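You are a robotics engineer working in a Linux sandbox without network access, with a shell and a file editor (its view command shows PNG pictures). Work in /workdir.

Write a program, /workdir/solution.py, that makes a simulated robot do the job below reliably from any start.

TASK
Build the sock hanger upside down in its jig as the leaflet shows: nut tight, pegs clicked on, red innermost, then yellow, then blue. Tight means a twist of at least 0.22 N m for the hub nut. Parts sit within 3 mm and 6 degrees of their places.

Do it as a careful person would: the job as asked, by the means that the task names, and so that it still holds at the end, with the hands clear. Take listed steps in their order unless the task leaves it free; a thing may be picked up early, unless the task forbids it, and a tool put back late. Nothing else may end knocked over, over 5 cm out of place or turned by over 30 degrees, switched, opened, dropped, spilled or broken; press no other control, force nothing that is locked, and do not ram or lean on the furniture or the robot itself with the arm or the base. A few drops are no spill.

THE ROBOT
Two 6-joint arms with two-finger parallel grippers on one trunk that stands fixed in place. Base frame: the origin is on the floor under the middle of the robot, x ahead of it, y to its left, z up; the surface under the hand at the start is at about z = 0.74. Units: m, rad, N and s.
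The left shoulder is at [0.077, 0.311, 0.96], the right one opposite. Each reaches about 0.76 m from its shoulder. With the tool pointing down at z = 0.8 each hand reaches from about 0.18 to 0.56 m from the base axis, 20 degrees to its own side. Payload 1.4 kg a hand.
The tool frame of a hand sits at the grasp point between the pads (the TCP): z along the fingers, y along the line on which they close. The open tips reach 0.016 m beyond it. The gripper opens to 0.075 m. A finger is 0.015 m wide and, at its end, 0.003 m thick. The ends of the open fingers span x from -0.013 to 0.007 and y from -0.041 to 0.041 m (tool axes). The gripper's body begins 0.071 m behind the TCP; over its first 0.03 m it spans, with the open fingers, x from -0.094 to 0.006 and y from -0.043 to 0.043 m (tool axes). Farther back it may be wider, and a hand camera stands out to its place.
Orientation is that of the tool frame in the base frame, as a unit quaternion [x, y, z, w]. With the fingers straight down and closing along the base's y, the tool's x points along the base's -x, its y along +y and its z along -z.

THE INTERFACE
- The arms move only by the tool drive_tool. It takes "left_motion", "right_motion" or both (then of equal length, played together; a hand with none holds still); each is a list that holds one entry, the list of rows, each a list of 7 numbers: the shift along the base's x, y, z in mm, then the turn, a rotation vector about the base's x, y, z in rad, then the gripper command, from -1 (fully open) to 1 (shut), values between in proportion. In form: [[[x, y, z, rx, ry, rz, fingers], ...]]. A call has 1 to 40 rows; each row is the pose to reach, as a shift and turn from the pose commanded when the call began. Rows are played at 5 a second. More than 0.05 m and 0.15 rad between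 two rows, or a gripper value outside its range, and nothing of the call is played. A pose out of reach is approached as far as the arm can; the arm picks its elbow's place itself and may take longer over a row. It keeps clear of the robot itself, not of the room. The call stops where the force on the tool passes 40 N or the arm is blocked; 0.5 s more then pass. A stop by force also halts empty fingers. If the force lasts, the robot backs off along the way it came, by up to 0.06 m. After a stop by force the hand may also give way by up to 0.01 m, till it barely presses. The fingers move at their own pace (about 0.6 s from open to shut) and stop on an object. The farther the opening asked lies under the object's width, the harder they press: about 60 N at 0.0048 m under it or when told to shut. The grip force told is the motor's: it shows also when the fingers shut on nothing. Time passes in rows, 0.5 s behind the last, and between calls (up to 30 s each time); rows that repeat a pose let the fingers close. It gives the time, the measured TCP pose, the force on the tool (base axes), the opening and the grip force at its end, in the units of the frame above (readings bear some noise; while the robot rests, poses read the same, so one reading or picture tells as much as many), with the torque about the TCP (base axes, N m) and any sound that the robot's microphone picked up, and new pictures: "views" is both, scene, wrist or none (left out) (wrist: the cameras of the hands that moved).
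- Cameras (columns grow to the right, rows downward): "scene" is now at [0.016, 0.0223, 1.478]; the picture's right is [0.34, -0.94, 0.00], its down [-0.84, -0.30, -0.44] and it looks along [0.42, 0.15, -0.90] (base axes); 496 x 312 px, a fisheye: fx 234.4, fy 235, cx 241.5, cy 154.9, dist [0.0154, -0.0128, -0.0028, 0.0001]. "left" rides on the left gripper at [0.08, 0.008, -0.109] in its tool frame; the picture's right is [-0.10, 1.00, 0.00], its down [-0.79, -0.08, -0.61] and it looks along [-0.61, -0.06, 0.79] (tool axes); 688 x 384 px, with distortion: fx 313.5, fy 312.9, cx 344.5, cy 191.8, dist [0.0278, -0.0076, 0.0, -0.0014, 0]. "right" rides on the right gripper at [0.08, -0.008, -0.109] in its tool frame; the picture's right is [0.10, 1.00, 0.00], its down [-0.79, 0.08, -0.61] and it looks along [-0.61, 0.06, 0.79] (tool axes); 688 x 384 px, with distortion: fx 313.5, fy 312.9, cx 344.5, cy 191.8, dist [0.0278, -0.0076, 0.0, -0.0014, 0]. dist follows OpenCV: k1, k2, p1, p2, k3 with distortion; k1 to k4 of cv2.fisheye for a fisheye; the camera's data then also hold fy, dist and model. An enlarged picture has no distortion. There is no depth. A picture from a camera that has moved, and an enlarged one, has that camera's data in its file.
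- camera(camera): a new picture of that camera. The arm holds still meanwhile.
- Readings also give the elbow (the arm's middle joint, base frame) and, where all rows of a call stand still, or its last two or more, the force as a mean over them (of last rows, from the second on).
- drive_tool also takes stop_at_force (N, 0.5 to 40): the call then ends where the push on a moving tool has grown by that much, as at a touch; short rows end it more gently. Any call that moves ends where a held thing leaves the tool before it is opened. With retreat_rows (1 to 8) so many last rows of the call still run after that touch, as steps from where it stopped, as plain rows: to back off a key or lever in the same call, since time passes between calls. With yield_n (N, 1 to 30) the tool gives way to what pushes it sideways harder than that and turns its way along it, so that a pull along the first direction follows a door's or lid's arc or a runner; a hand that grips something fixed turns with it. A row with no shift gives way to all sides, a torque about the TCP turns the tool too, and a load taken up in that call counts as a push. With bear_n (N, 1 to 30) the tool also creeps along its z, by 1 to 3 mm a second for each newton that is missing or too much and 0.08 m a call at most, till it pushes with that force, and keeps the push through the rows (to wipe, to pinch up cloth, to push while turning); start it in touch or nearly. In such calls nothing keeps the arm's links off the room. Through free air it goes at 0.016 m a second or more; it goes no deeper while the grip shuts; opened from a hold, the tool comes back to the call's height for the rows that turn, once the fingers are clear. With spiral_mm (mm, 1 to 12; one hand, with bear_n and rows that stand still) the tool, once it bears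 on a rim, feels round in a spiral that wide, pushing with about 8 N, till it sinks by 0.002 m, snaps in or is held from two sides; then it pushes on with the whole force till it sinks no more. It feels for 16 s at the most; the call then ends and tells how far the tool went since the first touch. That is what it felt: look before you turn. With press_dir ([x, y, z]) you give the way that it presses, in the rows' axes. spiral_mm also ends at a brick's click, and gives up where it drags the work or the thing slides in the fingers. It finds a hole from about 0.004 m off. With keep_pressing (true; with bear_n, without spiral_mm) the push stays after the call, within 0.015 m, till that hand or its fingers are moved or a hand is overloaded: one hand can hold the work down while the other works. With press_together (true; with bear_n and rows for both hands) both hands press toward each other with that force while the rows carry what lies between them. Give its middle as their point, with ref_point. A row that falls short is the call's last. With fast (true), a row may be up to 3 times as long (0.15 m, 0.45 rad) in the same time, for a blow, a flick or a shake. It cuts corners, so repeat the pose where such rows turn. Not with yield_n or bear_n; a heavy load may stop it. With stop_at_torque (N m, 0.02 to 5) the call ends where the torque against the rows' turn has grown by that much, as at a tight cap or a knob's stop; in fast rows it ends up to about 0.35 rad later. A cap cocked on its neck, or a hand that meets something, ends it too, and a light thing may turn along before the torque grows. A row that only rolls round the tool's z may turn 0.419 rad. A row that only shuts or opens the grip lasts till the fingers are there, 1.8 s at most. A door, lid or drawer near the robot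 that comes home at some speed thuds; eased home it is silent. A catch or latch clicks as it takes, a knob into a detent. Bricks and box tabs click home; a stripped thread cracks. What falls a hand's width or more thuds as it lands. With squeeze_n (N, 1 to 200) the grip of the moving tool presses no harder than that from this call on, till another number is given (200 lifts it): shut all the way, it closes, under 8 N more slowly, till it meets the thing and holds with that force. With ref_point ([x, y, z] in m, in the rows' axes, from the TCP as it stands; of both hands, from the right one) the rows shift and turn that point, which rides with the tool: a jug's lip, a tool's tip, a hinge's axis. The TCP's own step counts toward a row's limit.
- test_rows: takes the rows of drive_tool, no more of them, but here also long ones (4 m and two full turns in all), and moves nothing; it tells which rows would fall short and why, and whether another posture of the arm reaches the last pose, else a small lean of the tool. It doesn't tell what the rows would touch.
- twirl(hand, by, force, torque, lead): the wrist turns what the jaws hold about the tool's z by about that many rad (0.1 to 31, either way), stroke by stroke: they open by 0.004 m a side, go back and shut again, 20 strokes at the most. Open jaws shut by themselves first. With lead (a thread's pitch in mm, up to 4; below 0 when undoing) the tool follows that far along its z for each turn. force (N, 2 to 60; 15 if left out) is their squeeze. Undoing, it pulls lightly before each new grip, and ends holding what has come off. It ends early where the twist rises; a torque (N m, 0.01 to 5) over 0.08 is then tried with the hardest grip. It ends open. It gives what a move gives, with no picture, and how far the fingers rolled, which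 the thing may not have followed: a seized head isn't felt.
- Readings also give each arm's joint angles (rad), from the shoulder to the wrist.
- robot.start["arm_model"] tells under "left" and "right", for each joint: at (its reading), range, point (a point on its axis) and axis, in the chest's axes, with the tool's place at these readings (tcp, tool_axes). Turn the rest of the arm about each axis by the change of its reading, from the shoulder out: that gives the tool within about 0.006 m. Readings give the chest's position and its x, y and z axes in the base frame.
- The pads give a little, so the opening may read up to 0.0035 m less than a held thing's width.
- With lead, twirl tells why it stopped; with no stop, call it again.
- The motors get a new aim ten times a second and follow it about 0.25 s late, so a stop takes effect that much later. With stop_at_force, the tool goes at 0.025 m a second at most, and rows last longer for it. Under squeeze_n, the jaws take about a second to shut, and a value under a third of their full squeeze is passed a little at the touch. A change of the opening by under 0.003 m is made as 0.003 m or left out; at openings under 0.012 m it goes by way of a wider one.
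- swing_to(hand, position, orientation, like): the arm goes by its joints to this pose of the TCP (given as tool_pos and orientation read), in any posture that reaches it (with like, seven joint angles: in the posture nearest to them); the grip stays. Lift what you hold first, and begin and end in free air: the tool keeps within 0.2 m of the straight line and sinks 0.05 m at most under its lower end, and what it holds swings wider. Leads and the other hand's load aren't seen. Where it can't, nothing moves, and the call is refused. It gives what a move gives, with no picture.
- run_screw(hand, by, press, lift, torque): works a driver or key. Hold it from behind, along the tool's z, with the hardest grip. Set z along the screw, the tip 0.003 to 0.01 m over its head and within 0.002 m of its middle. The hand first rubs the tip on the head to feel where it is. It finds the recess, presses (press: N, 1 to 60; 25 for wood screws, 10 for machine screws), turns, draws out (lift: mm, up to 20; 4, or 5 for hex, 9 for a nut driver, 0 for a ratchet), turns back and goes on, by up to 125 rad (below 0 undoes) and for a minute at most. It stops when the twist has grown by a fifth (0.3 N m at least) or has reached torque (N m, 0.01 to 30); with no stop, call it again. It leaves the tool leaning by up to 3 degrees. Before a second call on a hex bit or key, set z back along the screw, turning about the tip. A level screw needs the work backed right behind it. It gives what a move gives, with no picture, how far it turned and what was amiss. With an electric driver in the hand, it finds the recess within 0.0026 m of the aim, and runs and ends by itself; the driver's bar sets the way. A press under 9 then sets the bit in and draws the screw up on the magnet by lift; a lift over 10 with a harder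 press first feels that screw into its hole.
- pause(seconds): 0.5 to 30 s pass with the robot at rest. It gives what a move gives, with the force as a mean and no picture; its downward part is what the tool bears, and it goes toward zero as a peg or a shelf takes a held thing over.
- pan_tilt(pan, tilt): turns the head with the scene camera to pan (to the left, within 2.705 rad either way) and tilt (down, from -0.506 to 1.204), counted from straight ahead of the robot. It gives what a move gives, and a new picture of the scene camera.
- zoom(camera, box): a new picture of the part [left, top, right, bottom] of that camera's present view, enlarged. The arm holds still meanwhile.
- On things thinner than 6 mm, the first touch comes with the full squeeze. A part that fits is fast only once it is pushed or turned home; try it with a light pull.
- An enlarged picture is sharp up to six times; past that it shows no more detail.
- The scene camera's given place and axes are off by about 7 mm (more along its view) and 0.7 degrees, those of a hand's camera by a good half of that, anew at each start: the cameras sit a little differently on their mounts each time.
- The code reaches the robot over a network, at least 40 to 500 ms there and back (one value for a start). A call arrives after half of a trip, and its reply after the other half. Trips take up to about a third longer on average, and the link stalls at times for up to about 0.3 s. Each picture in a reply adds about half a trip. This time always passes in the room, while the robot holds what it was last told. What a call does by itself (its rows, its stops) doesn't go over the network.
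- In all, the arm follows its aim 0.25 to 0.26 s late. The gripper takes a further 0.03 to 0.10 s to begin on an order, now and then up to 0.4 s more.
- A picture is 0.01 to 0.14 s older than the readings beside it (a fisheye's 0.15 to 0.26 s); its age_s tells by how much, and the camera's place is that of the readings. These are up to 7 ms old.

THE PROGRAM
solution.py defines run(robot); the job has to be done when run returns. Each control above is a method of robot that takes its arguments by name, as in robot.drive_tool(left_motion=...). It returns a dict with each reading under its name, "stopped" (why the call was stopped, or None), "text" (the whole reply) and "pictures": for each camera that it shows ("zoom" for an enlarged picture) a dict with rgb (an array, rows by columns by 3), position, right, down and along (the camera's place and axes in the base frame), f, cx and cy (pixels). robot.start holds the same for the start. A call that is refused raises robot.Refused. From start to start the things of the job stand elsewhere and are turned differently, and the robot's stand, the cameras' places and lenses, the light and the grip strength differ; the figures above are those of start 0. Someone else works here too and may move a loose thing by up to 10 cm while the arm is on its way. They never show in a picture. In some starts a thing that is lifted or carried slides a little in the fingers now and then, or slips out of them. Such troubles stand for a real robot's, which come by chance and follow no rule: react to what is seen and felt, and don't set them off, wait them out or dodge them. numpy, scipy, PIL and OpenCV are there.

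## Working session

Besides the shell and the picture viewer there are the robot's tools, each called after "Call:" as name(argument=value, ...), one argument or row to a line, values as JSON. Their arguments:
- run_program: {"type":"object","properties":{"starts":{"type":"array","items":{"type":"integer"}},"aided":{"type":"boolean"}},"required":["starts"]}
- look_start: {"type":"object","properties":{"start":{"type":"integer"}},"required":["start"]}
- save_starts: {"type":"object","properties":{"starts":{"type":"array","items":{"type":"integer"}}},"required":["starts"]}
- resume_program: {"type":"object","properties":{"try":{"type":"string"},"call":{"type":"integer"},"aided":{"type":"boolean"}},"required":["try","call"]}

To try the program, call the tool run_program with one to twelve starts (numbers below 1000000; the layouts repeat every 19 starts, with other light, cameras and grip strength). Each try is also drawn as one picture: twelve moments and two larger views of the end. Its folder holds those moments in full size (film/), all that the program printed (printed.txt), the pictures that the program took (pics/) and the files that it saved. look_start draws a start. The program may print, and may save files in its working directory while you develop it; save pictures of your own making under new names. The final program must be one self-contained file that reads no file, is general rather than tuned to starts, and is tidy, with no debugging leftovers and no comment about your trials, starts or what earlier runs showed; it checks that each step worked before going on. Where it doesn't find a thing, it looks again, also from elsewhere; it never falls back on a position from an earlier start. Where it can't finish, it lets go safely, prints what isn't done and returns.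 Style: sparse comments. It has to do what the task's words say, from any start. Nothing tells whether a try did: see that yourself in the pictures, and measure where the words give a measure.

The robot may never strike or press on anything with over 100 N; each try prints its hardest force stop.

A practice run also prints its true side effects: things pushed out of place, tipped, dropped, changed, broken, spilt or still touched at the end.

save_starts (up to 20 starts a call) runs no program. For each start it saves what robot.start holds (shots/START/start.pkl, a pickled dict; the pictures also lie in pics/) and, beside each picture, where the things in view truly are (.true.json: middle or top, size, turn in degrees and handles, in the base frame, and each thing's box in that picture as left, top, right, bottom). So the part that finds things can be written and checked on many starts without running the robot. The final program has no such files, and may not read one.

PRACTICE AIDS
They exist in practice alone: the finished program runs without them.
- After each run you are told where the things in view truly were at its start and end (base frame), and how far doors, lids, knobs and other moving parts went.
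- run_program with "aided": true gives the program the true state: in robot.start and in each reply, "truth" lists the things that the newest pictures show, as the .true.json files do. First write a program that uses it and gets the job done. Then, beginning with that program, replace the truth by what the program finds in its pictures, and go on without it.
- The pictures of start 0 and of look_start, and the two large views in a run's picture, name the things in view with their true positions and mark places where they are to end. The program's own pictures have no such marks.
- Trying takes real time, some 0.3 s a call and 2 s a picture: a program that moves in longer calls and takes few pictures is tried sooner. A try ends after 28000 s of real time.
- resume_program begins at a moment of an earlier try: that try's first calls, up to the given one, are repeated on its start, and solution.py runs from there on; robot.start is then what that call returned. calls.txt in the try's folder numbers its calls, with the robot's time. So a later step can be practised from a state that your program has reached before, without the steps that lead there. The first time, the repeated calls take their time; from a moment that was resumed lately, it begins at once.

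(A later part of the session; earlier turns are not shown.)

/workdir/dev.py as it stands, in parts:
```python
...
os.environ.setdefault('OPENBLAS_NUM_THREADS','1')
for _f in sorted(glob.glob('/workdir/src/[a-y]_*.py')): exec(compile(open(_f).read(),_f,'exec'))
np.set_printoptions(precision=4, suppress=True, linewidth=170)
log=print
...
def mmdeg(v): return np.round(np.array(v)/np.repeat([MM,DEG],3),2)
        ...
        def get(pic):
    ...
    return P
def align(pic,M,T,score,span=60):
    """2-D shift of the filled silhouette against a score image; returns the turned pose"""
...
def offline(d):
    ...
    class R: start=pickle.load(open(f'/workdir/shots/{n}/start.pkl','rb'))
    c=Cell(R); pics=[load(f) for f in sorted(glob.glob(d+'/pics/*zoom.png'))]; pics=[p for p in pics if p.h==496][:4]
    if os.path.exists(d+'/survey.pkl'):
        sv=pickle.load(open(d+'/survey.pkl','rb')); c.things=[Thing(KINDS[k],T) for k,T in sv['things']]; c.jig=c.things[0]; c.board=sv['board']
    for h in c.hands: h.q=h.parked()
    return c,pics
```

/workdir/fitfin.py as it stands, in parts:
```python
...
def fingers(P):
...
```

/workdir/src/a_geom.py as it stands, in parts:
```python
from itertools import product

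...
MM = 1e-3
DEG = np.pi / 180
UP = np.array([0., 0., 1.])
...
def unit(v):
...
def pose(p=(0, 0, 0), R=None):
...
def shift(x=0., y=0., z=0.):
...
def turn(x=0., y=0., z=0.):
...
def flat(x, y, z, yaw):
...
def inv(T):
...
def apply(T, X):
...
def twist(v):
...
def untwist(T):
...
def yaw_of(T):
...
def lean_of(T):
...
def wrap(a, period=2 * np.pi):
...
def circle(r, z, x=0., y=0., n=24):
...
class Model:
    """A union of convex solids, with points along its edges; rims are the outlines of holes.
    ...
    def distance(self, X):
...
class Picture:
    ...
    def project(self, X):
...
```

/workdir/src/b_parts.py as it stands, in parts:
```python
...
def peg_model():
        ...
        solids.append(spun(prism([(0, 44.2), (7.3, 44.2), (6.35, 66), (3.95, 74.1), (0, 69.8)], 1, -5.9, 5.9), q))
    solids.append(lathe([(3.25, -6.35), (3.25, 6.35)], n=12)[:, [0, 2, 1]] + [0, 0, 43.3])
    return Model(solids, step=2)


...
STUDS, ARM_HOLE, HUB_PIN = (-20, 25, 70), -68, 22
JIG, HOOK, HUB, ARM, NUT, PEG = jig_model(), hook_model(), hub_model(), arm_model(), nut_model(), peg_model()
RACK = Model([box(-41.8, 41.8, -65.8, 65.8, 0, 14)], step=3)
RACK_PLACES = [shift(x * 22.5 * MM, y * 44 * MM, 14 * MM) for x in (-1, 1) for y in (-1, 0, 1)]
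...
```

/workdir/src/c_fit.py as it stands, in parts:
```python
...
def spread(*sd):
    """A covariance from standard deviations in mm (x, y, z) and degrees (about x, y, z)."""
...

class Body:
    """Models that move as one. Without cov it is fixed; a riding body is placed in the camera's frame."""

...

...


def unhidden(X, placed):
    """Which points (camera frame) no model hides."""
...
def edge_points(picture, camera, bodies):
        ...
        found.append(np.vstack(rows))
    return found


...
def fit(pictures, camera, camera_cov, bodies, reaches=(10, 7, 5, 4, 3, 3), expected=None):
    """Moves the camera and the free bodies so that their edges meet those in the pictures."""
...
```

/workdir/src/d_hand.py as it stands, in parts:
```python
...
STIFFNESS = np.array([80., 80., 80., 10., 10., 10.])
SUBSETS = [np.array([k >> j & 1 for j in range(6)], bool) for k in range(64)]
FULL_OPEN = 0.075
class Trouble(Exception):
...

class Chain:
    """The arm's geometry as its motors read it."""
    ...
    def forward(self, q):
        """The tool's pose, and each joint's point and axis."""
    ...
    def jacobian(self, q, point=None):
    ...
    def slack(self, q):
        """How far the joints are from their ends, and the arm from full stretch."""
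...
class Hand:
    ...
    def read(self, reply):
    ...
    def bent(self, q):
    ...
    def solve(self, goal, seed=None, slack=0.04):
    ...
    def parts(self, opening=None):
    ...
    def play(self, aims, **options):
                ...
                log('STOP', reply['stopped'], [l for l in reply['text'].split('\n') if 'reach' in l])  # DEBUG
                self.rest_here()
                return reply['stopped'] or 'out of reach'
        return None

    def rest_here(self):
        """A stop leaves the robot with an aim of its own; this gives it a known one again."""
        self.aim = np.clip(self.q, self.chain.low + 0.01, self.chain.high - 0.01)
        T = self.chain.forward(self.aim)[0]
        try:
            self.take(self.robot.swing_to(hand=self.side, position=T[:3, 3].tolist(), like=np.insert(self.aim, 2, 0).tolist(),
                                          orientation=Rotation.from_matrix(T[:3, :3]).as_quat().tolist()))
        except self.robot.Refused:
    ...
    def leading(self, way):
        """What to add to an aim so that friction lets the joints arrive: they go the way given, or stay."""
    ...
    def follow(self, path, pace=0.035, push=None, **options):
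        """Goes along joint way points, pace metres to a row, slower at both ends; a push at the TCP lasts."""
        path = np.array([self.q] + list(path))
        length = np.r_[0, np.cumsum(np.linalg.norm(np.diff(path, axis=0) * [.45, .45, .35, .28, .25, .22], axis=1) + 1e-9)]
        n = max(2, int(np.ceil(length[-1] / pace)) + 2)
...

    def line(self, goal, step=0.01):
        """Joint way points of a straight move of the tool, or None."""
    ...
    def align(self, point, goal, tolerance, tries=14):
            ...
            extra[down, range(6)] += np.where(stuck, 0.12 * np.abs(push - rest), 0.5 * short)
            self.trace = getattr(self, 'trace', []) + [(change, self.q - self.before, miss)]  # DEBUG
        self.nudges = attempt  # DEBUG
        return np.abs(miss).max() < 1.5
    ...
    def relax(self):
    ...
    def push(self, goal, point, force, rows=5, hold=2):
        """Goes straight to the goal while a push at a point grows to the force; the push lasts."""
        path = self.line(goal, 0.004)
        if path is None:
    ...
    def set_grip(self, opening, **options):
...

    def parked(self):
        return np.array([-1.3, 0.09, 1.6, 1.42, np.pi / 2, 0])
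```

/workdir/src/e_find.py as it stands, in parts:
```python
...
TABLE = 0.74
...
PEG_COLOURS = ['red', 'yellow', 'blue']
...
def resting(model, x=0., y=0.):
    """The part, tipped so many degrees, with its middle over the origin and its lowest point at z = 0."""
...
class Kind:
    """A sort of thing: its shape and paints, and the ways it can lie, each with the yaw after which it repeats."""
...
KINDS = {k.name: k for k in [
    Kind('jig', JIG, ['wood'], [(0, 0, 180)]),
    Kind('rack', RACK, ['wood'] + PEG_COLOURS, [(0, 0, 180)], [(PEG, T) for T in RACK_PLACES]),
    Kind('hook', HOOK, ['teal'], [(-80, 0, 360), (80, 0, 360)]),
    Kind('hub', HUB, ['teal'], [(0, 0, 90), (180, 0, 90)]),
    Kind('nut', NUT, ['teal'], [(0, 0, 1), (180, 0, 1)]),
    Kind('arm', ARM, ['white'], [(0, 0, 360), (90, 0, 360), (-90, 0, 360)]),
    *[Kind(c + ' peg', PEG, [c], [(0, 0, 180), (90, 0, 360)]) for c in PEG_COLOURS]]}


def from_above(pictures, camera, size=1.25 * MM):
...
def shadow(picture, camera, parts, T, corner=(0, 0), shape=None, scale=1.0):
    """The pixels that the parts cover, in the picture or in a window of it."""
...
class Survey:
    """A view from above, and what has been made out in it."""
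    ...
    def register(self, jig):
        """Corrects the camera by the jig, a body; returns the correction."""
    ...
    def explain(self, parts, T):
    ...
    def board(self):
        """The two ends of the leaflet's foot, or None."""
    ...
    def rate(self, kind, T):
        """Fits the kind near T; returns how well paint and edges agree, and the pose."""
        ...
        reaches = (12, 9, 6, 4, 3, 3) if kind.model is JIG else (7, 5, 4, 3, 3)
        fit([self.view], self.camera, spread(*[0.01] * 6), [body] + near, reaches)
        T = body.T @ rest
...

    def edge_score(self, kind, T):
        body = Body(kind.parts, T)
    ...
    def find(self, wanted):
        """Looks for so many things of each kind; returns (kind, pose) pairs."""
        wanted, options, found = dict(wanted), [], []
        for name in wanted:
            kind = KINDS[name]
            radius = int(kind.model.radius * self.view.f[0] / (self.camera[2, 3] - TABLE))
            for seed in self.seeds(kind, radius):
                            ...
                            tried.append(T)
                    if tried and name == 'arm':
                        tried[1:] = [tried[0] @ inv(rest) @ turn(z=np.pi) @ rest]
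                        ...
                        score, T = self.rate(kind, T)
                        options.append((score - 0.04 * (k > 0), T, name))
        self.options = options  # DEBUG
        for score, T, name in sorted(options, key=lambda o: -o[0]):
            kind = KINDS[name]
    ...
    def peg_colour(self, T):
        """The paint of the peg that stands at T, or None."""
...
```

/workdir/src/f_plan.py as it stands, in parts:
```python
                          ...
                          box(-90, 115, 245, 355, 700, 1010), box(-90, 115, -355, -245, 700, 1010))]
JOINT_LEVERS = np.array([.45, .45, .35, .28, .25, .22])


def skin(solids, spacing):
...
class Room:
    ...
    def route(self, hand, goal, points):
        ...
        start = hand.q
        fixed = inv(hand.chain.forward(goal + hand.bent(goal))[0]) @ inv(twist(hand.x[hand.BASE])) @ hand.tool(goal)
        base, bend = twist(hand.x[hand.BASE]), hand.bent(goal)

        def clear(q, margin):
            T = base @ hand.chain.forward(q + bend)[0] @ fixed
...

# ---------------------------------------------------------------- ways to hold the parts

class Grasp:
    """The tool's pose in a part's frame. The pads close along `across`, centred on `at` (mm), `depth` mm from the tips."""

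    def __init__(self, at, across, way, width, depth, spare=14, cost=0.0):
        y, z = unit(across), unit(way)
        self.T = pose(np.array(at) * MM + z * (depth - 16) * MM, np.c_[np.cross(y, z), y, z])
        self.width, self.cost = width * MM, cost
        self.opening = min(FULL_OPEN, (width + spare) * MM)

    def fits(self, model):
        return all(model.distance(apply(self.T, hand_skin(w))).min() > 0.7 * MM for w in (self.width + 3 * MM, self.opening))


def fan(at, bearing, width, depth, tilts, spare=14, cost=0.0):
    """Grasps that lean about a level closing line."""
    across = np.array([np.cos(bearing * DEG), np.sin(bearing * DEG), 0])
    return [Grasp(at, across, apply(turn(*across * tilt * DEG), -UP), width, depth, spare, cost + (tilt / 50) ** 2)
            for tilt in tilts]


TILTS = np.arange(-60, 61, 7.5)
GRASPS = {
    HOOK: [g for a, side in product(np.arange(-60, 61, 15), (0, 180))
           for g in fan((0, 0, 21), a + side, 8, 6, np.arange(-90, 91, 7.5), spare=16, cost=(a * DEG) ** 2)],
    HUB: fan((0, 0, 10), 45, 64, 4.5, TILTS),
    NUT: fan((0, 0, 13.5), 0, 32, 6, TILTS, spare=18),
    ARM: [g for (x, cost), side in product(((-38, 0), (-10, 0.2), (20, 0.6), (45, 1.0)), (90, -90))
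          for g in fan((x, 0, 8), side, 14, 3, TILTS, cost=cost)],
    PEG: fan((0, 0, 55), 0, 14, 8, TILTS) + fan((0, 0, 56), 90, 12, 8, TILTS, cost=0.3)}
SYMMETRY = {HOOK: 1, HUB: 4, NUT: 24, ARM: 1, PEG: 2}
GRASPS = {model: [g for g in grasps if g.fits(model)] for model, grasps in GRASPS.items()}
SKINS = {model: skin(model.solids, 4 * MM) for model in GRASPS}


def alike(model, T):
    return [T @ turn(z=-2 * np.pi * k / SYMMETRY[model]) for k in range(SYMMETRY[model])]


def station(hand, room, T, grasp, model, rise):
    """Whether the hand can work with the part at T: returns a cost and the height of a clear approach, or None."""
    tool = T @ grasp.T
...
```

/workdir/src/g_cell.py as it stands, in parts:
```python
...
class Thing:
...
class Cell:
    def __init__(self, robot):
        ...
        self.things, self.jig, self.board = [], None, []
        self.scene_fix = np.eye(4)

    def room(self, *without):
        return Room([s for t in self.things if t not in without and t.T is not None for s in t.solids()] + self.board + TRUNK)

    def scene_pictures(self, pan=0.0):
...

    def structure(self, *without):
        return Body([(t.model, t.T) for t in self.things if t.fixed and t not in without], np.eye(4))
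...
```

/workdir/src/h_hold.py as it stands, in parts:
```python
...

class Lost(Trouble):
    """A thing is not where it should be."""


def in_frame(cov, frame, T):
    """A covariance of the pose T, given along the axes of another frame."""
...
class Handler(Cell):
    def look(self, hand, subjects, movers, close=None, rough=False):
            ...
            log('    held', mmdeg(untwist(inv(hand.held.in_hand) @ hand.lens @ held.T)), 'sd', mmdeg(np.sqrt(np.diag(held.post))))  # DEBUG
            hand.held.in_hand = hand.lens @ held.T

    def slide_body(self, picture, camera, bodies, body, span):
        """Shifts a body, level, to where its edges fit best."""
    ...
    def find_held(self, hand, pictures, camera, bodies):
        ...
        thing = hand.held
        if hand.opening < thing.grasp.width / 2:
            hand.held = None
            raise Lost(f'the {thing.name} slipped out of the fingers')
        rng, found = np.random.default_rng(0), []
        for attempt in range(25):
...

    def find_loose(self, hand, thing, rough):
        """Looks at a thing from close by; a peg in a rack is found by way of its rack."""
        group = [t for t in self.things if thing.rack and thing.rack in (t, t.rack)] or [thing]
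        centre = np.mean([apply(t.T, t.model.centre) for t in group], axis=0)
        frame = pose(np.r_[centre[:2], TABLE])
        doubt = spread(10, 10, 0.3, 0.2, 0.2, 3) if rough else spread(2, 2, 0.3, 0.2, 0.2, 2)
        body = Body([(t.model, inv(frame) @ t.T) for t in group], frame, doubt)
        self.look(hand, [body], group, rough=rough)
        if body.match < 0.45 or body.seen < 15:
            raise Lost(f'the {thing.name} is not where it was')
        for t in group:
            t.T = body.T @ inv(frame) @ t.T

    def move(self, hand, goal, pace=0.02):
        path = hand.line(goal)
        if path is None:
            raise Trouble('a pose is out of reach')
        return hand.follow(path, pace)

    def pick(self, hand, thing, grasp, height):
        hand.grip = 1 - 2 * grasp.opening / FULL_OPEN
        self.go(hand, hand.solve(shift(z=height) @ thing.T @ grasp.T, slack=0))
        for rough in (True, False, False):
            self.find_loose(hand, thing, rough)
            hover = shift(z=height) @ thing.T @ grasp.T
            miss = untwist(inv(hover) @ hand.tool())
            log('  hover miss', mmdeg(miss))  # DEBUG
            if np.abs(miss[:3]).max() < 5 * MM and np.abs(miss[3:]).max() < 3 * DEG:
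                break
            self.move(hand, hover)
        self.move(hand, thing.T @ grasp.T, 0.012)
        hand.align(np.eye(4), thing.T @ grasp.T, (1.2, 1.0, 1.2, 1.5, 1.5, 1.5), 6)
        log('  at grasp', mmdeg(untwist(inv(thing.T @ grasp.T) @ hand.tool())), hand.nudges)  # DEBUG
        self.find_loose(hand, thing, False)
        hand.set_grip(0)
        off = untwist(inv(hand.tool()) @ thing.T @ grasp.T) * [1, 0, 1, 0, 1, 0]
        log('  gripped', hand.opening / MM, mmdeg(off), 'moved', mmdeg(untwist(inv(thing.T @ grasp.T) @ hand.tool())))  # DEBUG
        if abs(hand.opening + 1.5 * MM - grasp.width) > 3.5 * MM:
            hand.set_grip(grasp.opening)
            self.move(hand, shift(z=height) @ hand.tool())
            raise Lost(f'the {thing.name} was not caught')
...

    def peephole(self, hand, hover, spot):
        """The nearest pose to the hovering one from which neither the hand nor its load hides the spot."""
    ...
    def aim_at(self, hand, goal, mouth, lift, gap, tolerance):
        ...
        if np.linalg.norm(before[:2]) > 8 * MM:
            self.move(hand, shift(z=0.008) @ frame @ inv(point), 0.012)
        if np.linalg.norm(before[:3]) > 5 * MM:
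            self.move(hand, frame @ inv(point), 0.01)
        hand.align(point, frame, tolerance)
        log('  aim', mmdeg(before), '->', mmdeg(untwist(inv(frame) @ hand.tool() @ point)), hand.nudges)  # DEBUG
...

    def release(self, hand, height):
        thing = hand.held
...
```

```bash
cd /workdir; cp -r src /tmp/src_ctx3; python3 - <<'E'
import re
def sub(f,a,b,n=1):
    s=open(f).read(); assert s.count(a)>=1,(f,a); open(f,'w').write(s.replace(a,b) if n==0 else s.replace(a,b,n))
def between(f,a,b,new):
    s=open(f).read(); i=s.index(a); j=s.index(b,i) if b else len(s); open(f,'w').write(s[:i]+new+s[j:])
open('ed.py','w').write('''def sub(f,a,b):
    f='/workdir/src/'+f+'.py'; s=open(f).read(); assert s.count(a)==1,(f,a,s.count(a)); open(f,'w').write(s.replace(a,b))
def between(f,a,b,new):
    f='/workdir/src/'+f+'.py'; s=open(f).read(); i=s.index(a); j=s.index(b,i) if b else len(s); open(f,'w').write(s[:i]+new+s[j:])
''')
from ed import *
sub('b_parts',"""[0, 0, 43.3])
    return Model(solids, step=2)""","""[0, 0, 43.3])
    return Model([s * 1.008 for s in solids], step=2)""")
# ---- hand
sub('d_hand','''class Chain:''','''class Lost(Trouble):
    """A thing is not where it should be."""


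class Chain:''')
sub('d_hand','''                self.rest_here()
                return reply['stopped'] or 'out of reach'
        return None
''','''                self.rest_here()
                self.check_load()
                return reply['stopped'] or 'out of reach'
            self.check_load()
        return None

    def check_load(self):
        if self.held and self.opening < min(self.held.grasp.width / 2, 5 * MM):
            name, self.held = self.held.name, None
            raise Lost(f'the {name} slipped out of the fingers')
''')
between('d_hand','    def line(','    def align(','''    def line(self, *goals, step=0.01):
        """Joint way points of straight moves of the tool, or None."""
        q, path = self.q, []
        for start, goal in zip((self.tool(),) + goals, goals):
            change = untwist(inv(start) @ goal)
            n = 1 + int(max(np.linalg.norm(change[:3]) / step, np.linalg.norm(change[3:]) / 0.1))
            for k in range(n):
                q = self.solve(start @ twist(change * (k + 1) / n), q, slack=-0.02)
                if q is None:
                    return None
                path.append(q)
        return path

    def raised(self, q, by):
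        """A joint pose with the tool about so much higher; it may lean differently."""
        weight = np.repeat([1, 0.02], 3)[:, None]
        for _ in range(2):
            J = self.chain.jacobian(q)[1]
            q = q + np.linalg.solve(J.T @ (J * weight) + 0.003 * np.eye(6), J[2] * by / 2)
        return np.clip(q, self.chain.low + 0.02, self.chain.high - 0.02)

''')
sub('d_hand','self.line(goal, 0.004)','self.line(goal, step=0.004)')
sub('d_hand','''            self.trace = getattr(self, 'trace', []) + [(change, self.q - self.before, miss)]  # DEBUG
''','')
sub('d_hand','np.diff(path, axis=0) * [.45, .45, .35, .28, .25, .22]','np.diff(path, axis=0) * JOINT_LEVERS')
sub('d_hand','SUBSETS = ','JOINT_LEVERS = np.array([.45, .45, .35, .28, .25, .22])\nPARKED = np.array([-1.3, 0.09, 1.6, 1.42, np.pi / 2, 0])\nSUBSETS = ')
between('d_hand','\n    def parked(',None,'')
# ---- plan
sub('f_plan','JOINT_LEVERS = np.array([.45, .45, .35, .28, .25, .22])\n','CRUISE = 0.11\n')
between('f_plan','        def clear(q, margin):','# ---------------------------------------------------------------- ways to hold','''        spots = [hand.tool(q)[:2, 3] for q in (start, goal)]

        def clear(q, floor):
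            T = base @ hand.chain.forward(q + bend)[0] @ fixed
            X = apply(T, points)
            ends = min(np.linalg.norm((q - e) * JOINT_LEVERS) for e in (start, goal))
            aside = min(np.linalg.norm(T[:2, 3] - spot) for spot in spots)
            return (X[:, 2].min() > TABLE + min(floor, 1.5 * (aside - 0.04))
                    and self.depth(X, WIDE if ends > 0.05 else CLOSE if ends > 0.015 else SNUG) < 0)

        def passable(path, floor):
            for a, b in zip(path, path[1:]):
                n = 2 + int(np.linalg.norm((b - a) * JOINT_LEVERS) / 0.008)
                if not all(clear(q, floor) for q in a + np.outer(rng.permutation(n) + 0.5, b - a) / n):
                    return False
            return True

        lifts, rng = (0, 0.03, 0.06, 0.1, 0.15, 0.22), np.random.default_rng(1)
        ups, downs = ([hand.raised(q, lift) for lift in lifts] for q in (start, goal))
        paths = [[start, up, down, goal] for up, down in product(ups, downs)]
        for _ in range(300):
            via = hand.raised(start + (goal - start) * rng.uniform(0.2, 0.8) + rng.normal(0, 0.2, 6), rng.uniform(0, 0.2))
            if hand.chain.slack(via) > 0.01:
                paths.append([start, ups[rng.integers(4)], via, downs[rng.integers(4)], goal])
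        paths.sort(key=lambda p: np.linalg.norm(np.diff(p, axis=0) * JOINT_LEVERS, axis=1).sum() + 0.1 * len(p))
        return next((p[1:] for floor in (CRUISE, 0) for p in paths if passable(p, floor)), None)


''')
sub('f_plan',"hand.bent(goal)\n\n        spots","hand.bent(goal)\n        spots")
between('f_plan','class Grasp:',None,'''class Grasp:
    """The tool's pose in a part's frame, the width between the pads, and how much wider they open (mm)."""

    def __init__(self, T, width, spare, cost):
        self.T, self.width, self.cost = T, width * MM, cost
        self.opening = min(FULL_OPEN, (width + spare) * MM)

    def fits(self, model):
        return all(model.distance(apply(self.T, hand_skin(w))).min() > 0.7 * MM for w in (self.width + 3 * MM, self.opening))


def fan(at, bearing, width, depth, tilts, spare=14, cost=0.0, roll=0):
    """Grasps that lean about a closing line through `at`, which lies `depth` from the tips (mm and degrees)."""
    frame = pose(np.array(at) * MM) @ turn(x=roll * DEG) @ turn(z=(bearing - 90) * DEG)
    return [Grasp(frame @ turn(y=np.pi + tilt * DEG) @ shift(z=(depth - 16) * MM), width, spare, cost + (tilt / 50) ** 2)
            for tilt in tilts]


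TILTS = np.arange(-60, 61, 7.5)
ARM_SPOTS = (-38, 0), (-10, 0.2), (20, 0.6), (45, 1.0)
GRASPS = {
    HOOK: [g for a, side in product(np.arange(-60, 61, 15), (0, 180))
           for g in fan((0, 0, 21), a + side, 8, 6, np.arange(-90, 91, 7.5), spare=16, cost=(a * DEG) ** 2)],
    HUB: fan((0, 0, 10), 45, 64, 4.5, TILTS),
    NUT: fan((0, 0, 13.5), 0, 32, 6, TILTS, spare=18),
    ARM: [g for (x, cost), side in product(ARM_SPOTS, (90, -90)) for g in fan((x, 0, 8), side, 14, 3, TILTS, cost=cost)],
    PEG: fan((0, 0, 55), 0, 14, 8, TILTS) + fan((0, 0, 56), 90, 12, 8, TILTS, cost=0.3)}
GRASPS = {model: [g for g in grasps if g.fits(model)] for model, grasps in GRASPS.items()}
# These only serve to lay a part down elsewhere.
MAKESHIFTS = {
    ARM: [g for x, side, roll in product((-45, 0, 45), (90, -90), (-15, 15))
          for g in fan((x, 0, 9.5), side, 14, 2, TILTS[::2], spare=12, cost=1 + abs(x) / 50, roll=roll)]
    + [g for x, side, roll in product((-42, 2, 47), (90, -90), (-90, 90))
       for g in fan((x, np.sign(roll) * -2, 6), side, 12, 3, TILTS[::2], cost=abs(x) / 50, roll=roll)]}
SYMMETRY = {HOOK: 1, HUB: 4, NUT: 24, ARM: 1, PEG: 2}
SKINS = {model: skin(model.solids, 4 * MM) for model in GRASPS}


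def alike(model, T):
    return [T @ turn(z=-2 * np.pi * k / SYMMETRY[model]) for k in range(SYMMETRY[model])]


def station(hand, room, T, grasp, model, rise=0.03, slack=0.06):
    """Whether the hand can work with the part at T: returns a cost and the height of a clear approach, or None."""
    tool = T @ grasp.T
    if tool[2, 2] > -0.3:
        return None
    empty = hand_skin(grasp.opening)
    q = hand.solve(tool, slack=slack) if room.depth(apply(tool, empty), SNUG) < (0 if slack else 1.5 * MM) else None
    if q is None:
        return None
    loaded = np.vstack([apply(tool, empty), apply(T, SKINS[model])])
    height = max(rise, room.depth(loaded, CLOSE) + 0.012)
    above = hand.solve(shift(z=height) @ tool, q, slack=slack / 2) if height < 0.14 else None
    if above is None:
        return None
    left = min(hand.chain.slack(q), hand.chain.slack(above) + 0.03)
    upper = apply(tool, empty[empty[:, 2] < -0.02])
    tight = room.depth(upper, CLOSE) > 0, room.depth(upper, WIDE) > 0
    return 0.12 / (left + 0.05) + 0.8 * tight[0] + 0.2 * tight[1], height
''')
# ---- find
sub('e_find','''        """Looks for so many things of each kind; returns (kind, pose) pairs."""
        wanted, options, found = dict(wanted), [], []
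        for name in wanted:
            kind = KINDS[name]
''','''        """Looks for so many things of each kind; returns (kind, pose) pairs."""
        wanted, options, found = {kind: n for kind, n in wanted.items() if n > 0}, [], []
        for kind in wanted:
''')
sub('e_find',"if tried and name == 'arm':","if tried and kind.model is ARM:")
sub('e_find',"(k > 0), T, name))","(k > 0), T, kind))")
between('e_find','        for score, T, name in sorted(options','        return found','''        for score, T, kind in sorted(options, key=lambda o: -o[0]):
            inside = shadow(self.view, self.camera, kind.parts, T) > 0
            if wanted[kind] and score > 0.5 and self.taken[inside].mean() < 0.6:
                wanted[kind] -= 1
                found.append((kind, T))
                log(f'  found {kind.name} {T[:2, 3] / MM} yaw {yaw_of(T) / DEG:.0f} lean {lean_of(T) / DEG:.0f} score {score:.2f}')  # DEBUG
                self.explain(kind.parts, T)
''')
sub('e_find','''for c in PEG_COLOURS]]}
''','''for c in PEG_COLOURS]]}
PARTS = {'hook': 1, 'hub': 1, 'arm': 4, 'nut': 1, 'red peg': 4, 'yellow peg': 4, 'blue peg': 4}
''')
# ---- cell
between('g_cell','        self.scene_fix = np.eye(4)','    def structure(','''        self.scene_fix, self.active = np.eye(4), None

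    def named(self, name, fixed):
        return [t for t in self.things if t.name == name and t.fixed == fixed]

    def missing(self):
        return {KINDS[name]: n - sum(t.name == name for t in self.things) for name, n in PARTS.items()}

    def room(self, *without):
        return Room([s for t in self.things if t not in without for s in t.solids()] + self.board + TRUNK)

    def scene_view(self):
        whole = Picture(self.robot.pan_tilt(pan=0.0, tilt=1.05)['pictures']['scene'])
        pictures = []
        for y in (0.55, 0.18, -0.18, -0.55):
            centre = whole.project(apply(inv(whole.told), [0.47, y, TABLE]))[0]
            centre = np.clip(centre, 70, [whole.w - 70, whole.h - 70]).astype(int).tolist()
            corners = [centre[0] - 70, centre[1] - 70, centre[0] + 70, centre[1] + 70]
            pictures.append(Picture(self.robot.zoom(camera='scene', box=corners)['pictures']['zoom']))
        return Survey(pictures, self.scene_fix @ pictures[0].told)

    def first_survey(self):
        survey = self.scene_view()
        foot = survey.board()
        found = survey.find({KINDS['jig']: 1})
        if not found:
            raise Trouble('the jig was not found')
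        jig = Body(JIG, found[0][1], spread(50, 50, 0.1, 0.05, 0.05, 10))
        survey.bodies = []
        self.scene_fix = survey.register(jig)
        survey.explain(jig.parts, jig.T)
        self.jig = Thing(KINDS['jig'], flat(*jig.T[:2, 3], TABLE, wrap(yaw_of(jig.T), np.pi)))
        self.things = [self.jig]
        if foot is not None:
            along = unit(foot[1] - foot[0])
            back = np.cross(UP, along) * np.sign(np.cross(UP, along)[0])
            ends = apply(self.scene_fix, foot + np.outer([-0.005, 0.005], along))
            self.board = [np.array([e + d * back + h * UP for e in ends
                                    for d, h in ((0, 0), (0.08, 0.33), (0.2, 0.33), (0.2, 0))])]
        self.collect(survey)

    def collect(self, survey):
        """Adds the things that are missing, as far as the survey shows them."""
        for kind, T in survey.find({KINDS['rack']: 2 - len(self.named('rack', False))}):
            rack = Thing(kind, T)
            self.things.append(rack)
            for place in RACK_PLACES:
                colour = survey.peg_colour(T @ place)
                if colour:
                    self.things.append(Thing(KINDS[colour + ' peg'], T @ place, rack))
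        self.things += [Thing(kind, T) for kind, T in survey.find(self.missing())]

    def survey_again(self):
        """Keeps the loose things that still lie where they did, and looks for the others."""
        self.use(None)
        survey = self.scene_view()
        survey.board()
        survey.register(self.structure())
        survey.explain(self.structure().parts, np.eye(4))
        for rack in self.named('rack', False):
            pegs = [t for t in self.things if t.rack is rack]
            kind = Kind('rack', RACK, rack.kind.paints, [(0, 0, 360)], [(PEG, inv(rack.T) @ t.T) for t in pegs])
            if not survey.confirms(kind, rack.T):
                for _, T in survey.find({kind: 1}):
                    for t in pegs + [rack]:
                        t.T = T @ inv(rack.T) @ t.T
        self.things = [t for t in self.things if t.fixed or t.rack or t.model is RACK or survey.confirms(t.kind, t.T)]
        self.collect(survey)
        show_survey(survey, self.things)  # DEBUG

    def bulk(self, hand):
        """Points on the hand and its load, in the tool's frame."""
        load = [apply(hand.held.in_hand, SKINS[hand.held.model])] if hand.held else []
        return np.vstack([hand_skin(max(hand.opening, 0.01))] + load)

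    def rise(self, hand, height):
        hand.follow(hand.line(shift(z=height) @ hand.tool()) or [hand.raised(hand.q, height)], 0.015)

    def go(self, hand, q):
        if q is None:
            raise Trouble('a pose is out of reach')
        room, points = self.room(), self.bulk(hand)
        if room.depth(apply(hand.tool(), points), SNUG) > 0:
            self.rise(hand, min(0.1, room.depth(apply(hand.tool(), points), CLOSE) + 0.005))
        path = room.route(hand, q, points)
        if path is None:
            raise Trouble('no clear way was found')
        if hand.follow(path, 0.045):
            raise Lost(f'the {hand.side} arm was stopped on its way')

    def use(self, hand):
        """One arm works at a time; the other waits aside."""
        if self.active not in (None, hand):
            self.go(self.active, PARKED)
        self.active = hand

''')
sub('g_cell',"t not in without and t.T is not None\n","t not in without\n")
sub('e_find','    def edge_score(','''    def confirms(self, kind, T):
        score, seen = self.rate(kind, T)
        log(f'  confirm {kind.name} {score:.2f}', mmdeg(untwist(inv(T) @ seen)))  # DEBUG
        there = score > 0.55 and np.linalg.norm(apply(T, kind.model.corners) - apply(seen, kind.model.corners), axis=1).mean() < 8 * MM
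        if there:
            self.explain(kind.parts, seen)
        return there

    def edge_score(''')
# ---- hold
between('h_hold','class Lost(','def in_frame','')
sub('h_hold','''        if hand.opening < thing.grasp.width / 2:
            hand.held = None
            raise Lost(f'the {thing.name} slipped out of the fingers')
''','')
sub('h_hold','''            hand.held.in_hand = hand.lens @ held.T
''','''            hand.held.in_hand = hand.lens @ held.T
        return pictures, camera, bodies
''')
between('h_hold','    def find_loose(','    def peephole(','''    def find_loose(self, hand, thing, rough):
        """Looks at a thing from close by; a peg in a rack is found by way of its rack."""
        group = [t for t in self.things if thing.rack and thing.rack in (t, t.rack)] or [thing]
        centre = np.mean([apply(t.T, t.model.centre) for t in group], axis=0)
        frame = pose(np.r_[centre[:2], TABLE])
        doubt = spread(10, 10, 0.3, 0.2, 0.2, 3) if rough else spread(2, 2, 0.3, 0.2, 0.2, 2)
        body = Body([(t.model, inv(frame) @ t.T) for t in group], frame, doubt)
        pictures, camera, bodies = self.look(hand, [body], group, rough=rough)
        if body.match < 0.45 and (rough or body.seen > 15):
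            raise Lost(f'the {thing.name} is not where it was')
        for t in group:
            t.T = body.T @ inv(frame) @ t.T
        if rough and thing.model is ARM:
            rivals = [Body(ARM, thing.T @ shift(x=x * MM) @ turn(*a * thing.T[2, :3]), spread(8, 1, 1, 0.3, 0.3, 0.3))
                      for x, a in product(range(-90, 91, 15), (0, np.pi))]
            for rival in rivals:
                fit(pictures, camera, EXACT, [rival] + bodies[2:], (12, 7, 4))
            best = max(rivals, key=lambda b: (b.match - 0.4) * b.seen)
            if np.linalg.norm(untwist(inv(thing.T) @ best.T) * [1, 1, 1, 0.1, 0.1, 0.1]) > 6 * MM and best.match > body.match:
                log('  RIVAL', mmdeg(untwist(inv(thing.T) @ best.T)), best.match, body.match)  # DEBUG
                thing.T = best.T
                raise Trouble('an arm lies otherwise than it seemed')

    def move(self, hand, *goals, pace=0.015):
        path = hand.line(*goals)
        if path is None:
            raise Trouble('a pose is out of reach')
        if hand.follow(path, pace):
            raise Lost(f'the {hand.side} arm was stopped on its way')

    def hover(self, hand, thing, grasp):
        way = station(hand, self.room(thing), thing.T, grasp, thing.model, slack=0)
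        if way is None:
            raise Trouble(f'the {thing.name} cannot be taken as planned')
        return shift(z=way[1]) @ thing.T @ grasp.T

    def approach(self, hand, thing, grasp):
        """Comes over the thing, looking first from a height at which nothing can be in the way."""
        hover, points = self.hover(hand, thing, grasp), hand_skin(grasp.opening)
        lack = max(0, TABLE + CRUISE - apply(hover, points)[:, 2].min())
        lookout = hover @ shift(z=lack / hover[2, 2])
        q = hand.solve(lookout, slack=0.02) if self.room().depth(apply(lookout, points), CLOSE) < 0 else None
        self.go(hand, hand.raised(hand.solve(hover, slack=-0.1), lack) if q is None else q)
        self.find_loose(hand, thing, True)
        hover = self.hover(hand, thing, grasp)
        if np.linalg.norm(hover[:3, 3] - hand.tool()[:3, 3]) > 0.04:
            self.go(hand, hand.solve(hover, slack=-0.1))
            self.find_loose(hand, thing, False)
            hover = self.hover(hand, thing, grasp)
        return hover

    def pick(self, hand, thing, grasp):
        hand.grip = 1 - 2 * grasp.opening / FULL_OPEN
        hover = self.approach(hand, thing, grasp)
        height = hover[2, 3] - (thing.T @ grasp.T)[2, 3]
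        self.move(hand, shift(z=-0.008) @ hover, thing.T @ grasp.T)
        log('  down', mmdeg(untwist(inv(thing.T @ grasp.T) @ hand.tool())))  # DEBUG
        for _ in range(3):
            hand.align(np.eye(4), thing.T @ grasp.T, (1.5, 1.0, 1.3, 2, 2, 2), 6)
            self.find_loose(hand, thing, False)
            miss = untwist(inv(thing.T @ grasp.T) @ hand.tool())
            log('  at grasp', mmdeg(miss), hand.nudges)  # DEBUG
            if np.abs(miss[:3]).max() < 2.5 * MM:
                break
        hand.set_grip(0)
        off = untwist(inv(hand.tool()) @ thing.T @ grasp.T) * [1, 0, 1, 0, 1, 0]
        log('  gripped', hand.opening / MM, mmdeg(off))  # DEBUG
        if abs(hand.opening + 1.2 * MM - grasp.width) > 3.5 * MM:
            hand.set_grip(grasp.opening)
            self.rise(hand, height)
            raise Lost(f'the {thing.name} was not caught')
        self.things.remove(thing)
        thing.grasp, thing.in_hand, thing.rack = grasp, twist(off) @ inv(grasp.T), None
        hand.held = thing
        self.rise(hand, height)

    def carry(self, hand, goal):
        self.go(hand, hand.solve(goal @ inv(hand.held.in_hand), slack=0))

''')
sub('h_hold',"frame @ inv(point), 0.012)","frame @ inv(point), frame @ inv(point), pace=0.012)")
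sub('h_hold',"        if np.linalg.norm(before[:3]) > 5 * MM:\n            self.move(hand, frame @ inv(point), 0.01)","        elif np.linalg.norm(before[:3]) > 5 * MM:\n            self.move(hand, frame @ inv(point), pace=0.012)")
sub('h_hold',"hand.align(point, frame, tolerance)","hand.align(point, frame, tolerance, 10)")
between('h_hold','    def release(',None,'''    def let_go(self, hand):
        thing = hand.held
        hand.relax()
        thing.T, hand.held = hand.tool() @ thing.in_hand, None
        self.things.append(thing)
        hand.set_grip(thing.grasp.opening)

    def lay_down(self, hand, T, height):
        thing = hand.held
        self.carry(hand, shift(z=height) @ T)
        self.move(hand, shift(z=3 * MM) @ T @ inv(thing.in_hand))
        hand.align(thing.in_hand, T, (4, 4, 4, 2, 2, 2), 2)
        if thing.model is PEG:
            self.press(hand, T, np.zeros(3), 0, 1)
        self.let_go(hand)
        self.rise(hand, height)
''')
sub('c_fit','class Body:','EXACT = spread(*[0.01] * 6)\n\n\nclass Body:')
sub('e_find','spread(*[0.01] * 6)','EXACT')
E
cat > src/i_job.py <<'E'


# ---------------------------------------------------------------- planning the moves

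class Seat:
    """How a part goes on: its mouth engages so many mm above its place, and the hand comes in from `rise` mm above."""

    def __init__(self, mouth, lift, rise, tolerance, doubt):
        self.mouth, self.lift, self.rise = np.array(mouth) * MM, lift * MM, rise * MM
        self.tolerance, self.doubt = np.array(tolerance), spread(*doubt)


SEATS = {HOOK: Seat((0, 0, -63), 63, 80, (1.2, 0.7, 2.5, 1, 1.5, 1), (0.8, 0.6, 0.15, 0.2, 0.2, 1)),
         HUB: Seat((0, 0, 0), 28, 44, (0.45, 0.45, 2, 1, 1, 0.8), (0.7, 0.7, 0.15, 0.3, 0.3, 2)),
         ARM: Seat((ARM_HOLE, 0, 0), 10, 28, (0.5, 0.5, 2, 1.2, 0.8, 0.5), (0.5, 0.5, 0.15, 0.4, 0.1, 0.2)),
         NUT: Seat((0, 0, 0), 12, 30, (0.45, 0.45, 2, 0.8, 0.8, 10), (0.5, 0.5, 0.3, 0.3, 0.3, 1)),
         PEG: Seat((0, 0, 0), 9, 26, (0.5, 0.5, 2, 1.2, 1.2, 1.5), (0.5, 0.5, 0.3, 0.5, 0.5, 2))}
Way = namedtuple('Way', 'cost height which')


class Planner(Handler):
    def __init__(self, robot):
        super().__init__(robot)
        self.tried = Counter()
        self.rng = np.random.default_rng(0)

    def holds(self, model, makeshift=False):
        return list(product(self.hands, GRASPS[model] + MAKESHIFTS.get(model, []) * makeshift))

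    def stations(self, room, model, poses, holds, rise=0.03):
        """The best way for each hand and grasp that can serve one of the poses."""
        found = {}
        for hand, grasp in holds:
            ways = [Way(*way, k) for k, T in enumerate(poses) for way in [station(hand, room, T, grasp, model, rise)] if way]
            if ways:
                found[hand, grasp] = min(ways)
        return found

    def picks(self, thing, makeshift=False):
        ways = self.stations(self.room(thing), thing.model, alike(thing.model, thing.T), self.holds(thing.model, makeshift))
        return {hold: way._replace(cost=way.cost + hold[1].cost + 0.5 * self.tried[hold]) for hold, way in ways.items()}

    def blind(self, hand, grasp, model):
        """Whether the hand's camera misses the mouth of a part that is held this way."""
        back = inv(grasp.T @ hand.lens)
        X = apply(back, [SEATS[model].mouth - 0.004 * UP])
        return abs(X[0, 1] / X[0, 2]) > 0.58 or not unhidden(X, [(m, back @ grasp.T @ T) for m, T in hand.parts(grasp.width)])[0]

    def choose(self, things, puts):
        """Pairs things with places, whose stations are given; returns the next thing, place, hold and pick, or None."""
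        picks = [self.picks(t) for t in things]
        costs, holds = np.full((len(picks), len(puts)), 50.0), {}
        for (i, pick), (j, put) in product(enumerate(picks), enumerate(puts)):
            for hold in filter(put.get, pick):
                cost = pick[hold].cost + put[hold].cost + 0.7 * self.blind(*hold, things[i].model)
                if cost < costs[i, j]:
                    costs[i, j], holds[i, j] = cost, hold
        pairs = [p for p in zip(*linear_sum_assignment(costs)) if p in holds]
        if not pairs:
            return None
        i, j = min(pairs, key=lambda p: (holds[p][0] is not self.active, -costs[p]))
        return things[i], j, holds[i, j], picks[i][holds[i, j]]

    def take(self, thing, hold, way):
        thing.T = alike(thing.model, thing.T)[way.which]
        self.tried[hold] += 1
        self.use(hold[0])
        self.pick(hold[0], thing, hold[1])

    def free_spots(self, thing, room, count):
        """Poses in which to let the thing go on a bare part of the table, each with the pose that it will come to."""
        upright = thing.kind.rests[0][0]
        rests = [(T, T) for T, _ in thing.kind.rests] if thing.model in (HOOK, PEG) else [(upright, upright)]
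        if thing.model is ARM:
            rests += [(shift(z=0.007) @ resting(ARM, roll), upright) for roll in (-30, 30)]
        for k in range(count):
            x, y, yaw = self.rng.uniform((0.22, -0.55, 0), (0.56, 0.55, 2 * np.pi))
            T, settled = (flat(x, y, TABLE, yaw) @ rest for rest in rests[k % len(rests)])
            if room.depth(apply(T, SKINS[thing.model]) * [1, 1, 0] + (TABLE + 1.4 * WIDE) * UP, WIDE) < 0:
                yield T, settled

    def detour(self, thing, puts):
        """Lays a thing down so that it can be taken in a way that brings it to one of the places."""
        model, room, picks = thing.model, self.room(thing), self.picks(thing, True)
        useful = [hold for hold in self.holds(model) if any(hold in put for put in puts)]
        options = []
        for T, settled in self.free_spots(thing, room, 1500 if picks else 0):
            first = self.stations(room, model, alike(model, T), picks)
            if first:
                hold = min(first, key=lambda h: first[h].cost + picks[h].cost)
                then = [way.cost + h[1].cost + min(put[h].cost for put in puts if h in put)
                        for h, way in self.stations(room, model, alike(model, settled), useful).items()]
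                risk = (T is not settled and not np.allclose(T, settled)) + (model is PEG and lean_of(T) < 0.1)
                cost = picks[hold].cost + first[hold].cost + 2 * risk + (min(then) + 3 / len(then) if then else 50)
                options.append((cost, hold, alike(model, T)[first[hold].which], first[hold].height, settled))
            if sum(o[0] < 50 for o in options) > 12:
                break
        if not options:
            return False
        cost, hold, T, height, settled = min(options, key=lambda o: o[0])
        log('DETOUR', thing.name, hold[0].side, round(cost, 1), T[:3, 3] / MM, 'lean', lean_of(T) / DEG, len(options))  # DEBUG
        self.take(thing, hold, picks[hold])
        self.lay_down(hold[0], T, height)
        thing.T = settled
        return True

    def put_aside(self, hand):
        """Lays down what the hand holds, however it sits in the fingers."""
        thing, room = hand.held, self.room()
        grasp = Grasp(inv(thing.in_hand), thing.grasp.width / MM, 10, 0)
        options = [(way[0] + 2 * np.linalg.norm(U[:2, 3] - hand.tool()[:2, 3]) + 2 * (not np.allclose(T, settled)), U, way[1])
                   for T, settled in self.free_spots(thing, room, 600) for U in alike(thing.model, T)[:4]
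                   for way in [station(hand, room, U, grasp, thing.model)] if way]
        if not options:
            raise Trouble(f'there is no place to lay the {thing.name} down')
        self.lay_down(hand, *min(options, key=lambda o: o[0])[1:])


# ---------------------------------------------------------------- the job

HOOK_LEVEL, HUB_LEVEL, ARM_LEVEL, TOP_LEVEL = (TABLE + z * MM for z in (78, 83, 87, 99))
PITCH = 1.25 * MM
NUT_TWIST = 0.42
HOPS = [(0, 0)] * 2 + [p[:2] for p in circle(1.3, 0, n=5)] + [p[:2] for p in circle(2.4, 0, n=5)]


def quarter(k):
    return turn(z=k * np.pi / 2)


class Job(Planner):
    def prepare(self):
        for hand in self.hands:
            self.find_fingers(hand)
            hand.follow([PARKED])
        self.first_survey()
        for hand in self.hands[::-1]:
            self.use(hand)
            self.calibrate(hand)

    # ------------------------------------------------------------ where the parts go

    def on_stem(self, z, yaw):
        return flat(*apply(self.named('hook', True)[0].T, [0, 0, 0.03])[:2], z, yaw)

    def arm_place(self, hub, k):
        cradle = apply(self.jig.T @ quarter(k), [0.16, 0, 0])
        pins = [apply(hub.T @ quarter(j), np.array([HUB_PIN, 0, 14]) * MM) for j in range(4)]
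        pin = min(pins, key=lambda p: np.linalg.norm(p - cradle))
        return flat(*pin[:2], ARM_LEVEL, np.arctan2(*(cradle - pin)[1::-1])) @ shift(x=-ARM_HOLE * MM)

    def peg_place(self, arm, stud, k):
        return flat(*apply(arm.T, np.array([stud, 0, 20]) * MM)[:2], TOP_LEVEL, yaw_of(arm.T)) @ quarter(k)

    def places(self, name):
        """For each place of such a part: the part under it, and functions that give its equivalent poses."""
        yaws = yaw_of(self.jig.T) + np.arange(4) * np.pi / 2
        if name == 'hook':
            return [(None, [partial(flat, *self.jig.T[:2, 3], HOOK_LEVEL, yaw) for yaw in yaws[::2]])]
        if name == 'hub':
            return [(hook, [partial(self.on_stem, HUB_LEVEL, yaw) for yaw in yaws]) for hook in self.named('hook', True)]
        if name == 'arm':
            return [(hub, [partial(self.arm_place, hub, k)]) for hub in self.named('hub', True) for k in range(4)]
        if name == 'nut':
            poses = [partial(self.on_stem, TOP_LEVEL, yaw_of(T)) for T in alike(NUT, np.eye(4))]
            return [(hook, poses) for hook in self.named('hook', True)]
        stud = STUDS[PEG_COLOURS.index(name.split()[0])]
        return [(arm, [partial(self.peg_place, arm, stud, k) for k in (0, 2)]) for arm in self.named('arm', True)]

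    # ------------------------------------------------------------ putting a part on

    def look_at_seat(self, hand, base, close=None):
        """Measures the part that the next one goes on."""
        if base is None:
            self.look(hand, [], [], close)
            return
        body = Body(base.model, base.T, base.doubt)
        self.look(hand, [body], [base], close)
        if body.match > 0.45:
            base.T, base.doubt = body.T, body.post + 0.05 * SEATS[base.model].doubt

    def engage(self, hand, place, base, height):
        """Brings the held part's mouth onto what it goes on."""
        model = hand.held.model
        seat = SEATS[model]
        for attempt, hop in enumerate(HOPS):
            def aim(ease):
                return self.aim_at(hand, shift(*np.array(hop) * MM) @ place(), seat.mouth, seat.lift, (3 + ease) * MM, ease * seat.tolerance)

            if base:
                base.doubt = SEATS[base.model].doubt
            spot = apply(shift(z=seat.lift) @ place(), seat.mouth)
            if attempt < 2:
                hover = shift(z=height) @ place()
                peep = attempt or model in (HUB, NUT)
                self.carry(hand, self.peephole(hand, hover, spot) if peep else hover)
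                self.look_at_seat(hand, base, spot if peep else None)
            aim(3)
            for _ in range(3):
                self.look_at_seat(hand, base, spot)
                if aim(1) < 4:
                    break
            self.sink(hand, place(), seat.mouth, seat.lift - 4 * MM)
            left = self.press(hand, place(), seat.mouth, seat.lift - 6 * MM, 7 if model is PEG else 2)
            if left < seat.lift - (2.3 if model is NUT else 3.5) * MM:
                return
            log('  MISSED')  # DEBUG
            self.rise(hand, 0.012)
        raise Trouble(f'the {hand.held.name} would not go on')

    def click_on(self, hand, place):
        for force in (14, 21, 27, 33):
            if 'snap' in hand.reply['text']:
                return
            self.press(hand, place(), np.zeros(3), -2 * MM, force)

    def check(self, hand, thing, goal):
        """Looks whether a part that has been let go sits in its place."""
        body = Body(thing.model, goal, spread(1, 1, 2, 2, 2, 3))
        self.look(hand, [body], [thing], apply(goal, thing.model.centre))
        off, thing.T = untwist(inv(goal) @ body.T), body.T
        log('  PLACED', thing.name, mmdeg(off), round(body.match, 2), round(body.seen), truth(thing))  # DEBUG
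        if body.match < 0.4:
            raise Lost(f'the {thing.name} did not stay in its place')
        if off[2] > 2.2 * MM or np.abs(off[:2]).max() > 3.5 * MM or np.abs(off[3:5]).max() > 4.5 * DEG:
            raise Trouble(f'the {thing.name} does not sit right')
        sure = SEATS[thing.model].doubt * 4
        thing.T, thing.fixed = goal @ twist(sure @ np.linalg.solve(sure + body.post, off) * [1, 1, 0, 0, 0, 1]), True

    def mount(self, name, places):
        model, room = KINDS[name].model, self.room()
        if not self.named(name, False):
            raise Lost(f'no {name} was found')
        puts = [self.sweeps(room, [f() for f in poses]) if model is NUT else
                self.stations(room, model, [f() for f in poses], self.holds(model), SEATS[model].rise) for _, poses in places]
        plan = self.choose(self.named(name, False), puts)
        if plan is None:
            if not any(self.detour(thing, puts) for thing in self.named(name, False)):
                raise Lost(f'the {name} lies where it cannot be taken')
            return
        thing, j, hold, pick = plan
        hand, put, (base, poses) = hold[0], puts[j][hold], places[j]
        first, span = put.which if model is NUT else (put.which, 0)
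        place = poses[first]
        log('MOUNT', name, hand.side, 'from', thing.T[:2, 3] / MM, 'to', place()[:2, 3] / MM, 'costs %.1f %.1f' % (pick.cost, put.cost), 'at', hold[1].T[:3, 3] / MM, 'tilt', round(np.arccos(-hold[1].T[2, 2]) / DEG))  # DEBUG
        self.take(thing, hold, pick)
        self.engage(hand, place, base, put.height)
        if model is PEG:
            self.click_on(hand, place)
        elif model is not NUT:
            self.press(hand, place(), SEATS[model].mouth, 0, 3)
        clicked = model is PEG and 'snap' in hand.reply['text']
        self.let_go(hand)
        if model is NUT:
            self.screw_down(hand, thing, yaw_of(place()), span)
        self.rise(hand, 0.035)
        if clicked:
            thing.T, thing.fixed = place(), True
        else:
            self.check(hand, thing, place())
        self.tried[hold] -= 1
        del places[j]

    # ------------------------------------------------------------ the nut

    def sweeps(self, room, poses):
        """Ways to work the nut; each tells at which pose its stroke begins, and how long that is."""
        found = {}
        for hand, grasp in self.holds(NUT):
            ways = [station(hand, room, T, grasp, NUT, SEATS[NUT].rise) for T in poses] * 2
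            rolls = [way and hand.solve(T @ grasp.T)[5] for way, T in zip(ways, poses * 2)]
            options = [Way(max(w[0] for w in ways[k:k + n + 1]) + 20 / n, ways[k][1], (k, n * 2 * np.pi / len(poses)))
                       for k, n in product(range(len(poses)), range(3, 13))
                       if all(ways[k:k + n + 1]) and np.abs(np.diff(rolls[k:k + n + 1])).max() < 1]
            if options:
                found[hand, grasp] = min(options)
        return found

    def arc(self, hand, nut, yaws, drop=0.0):
        """Joint way points that take the fingers round the nut."""
        path, q = [], hand.q
        for yaw, z in np.linspace((yaws[0], 0), (yaws[1], -drop), 2 + int(abs(yaws[1] - yaws[0]) / 0.055)):
            q = hand.solve(flat(*nut.T[:3, 3] + z * UP, yaw) @ nut.grasp.T, q, slack=-0.02)
            if q is None:
                raise Trouble('a pose is out of reach')
            path.append(q)
        return path

    def come_round(self, hand, nut, yaw, span, to):
        """Opens the fingers, which stand somewhere on the stroke, and turns them to another yaw."""
        middle = yaw - span / 2
        now = middle + wrap(yaw_of(hand.tool() @ inv(nut.grasp.T)) - middle)
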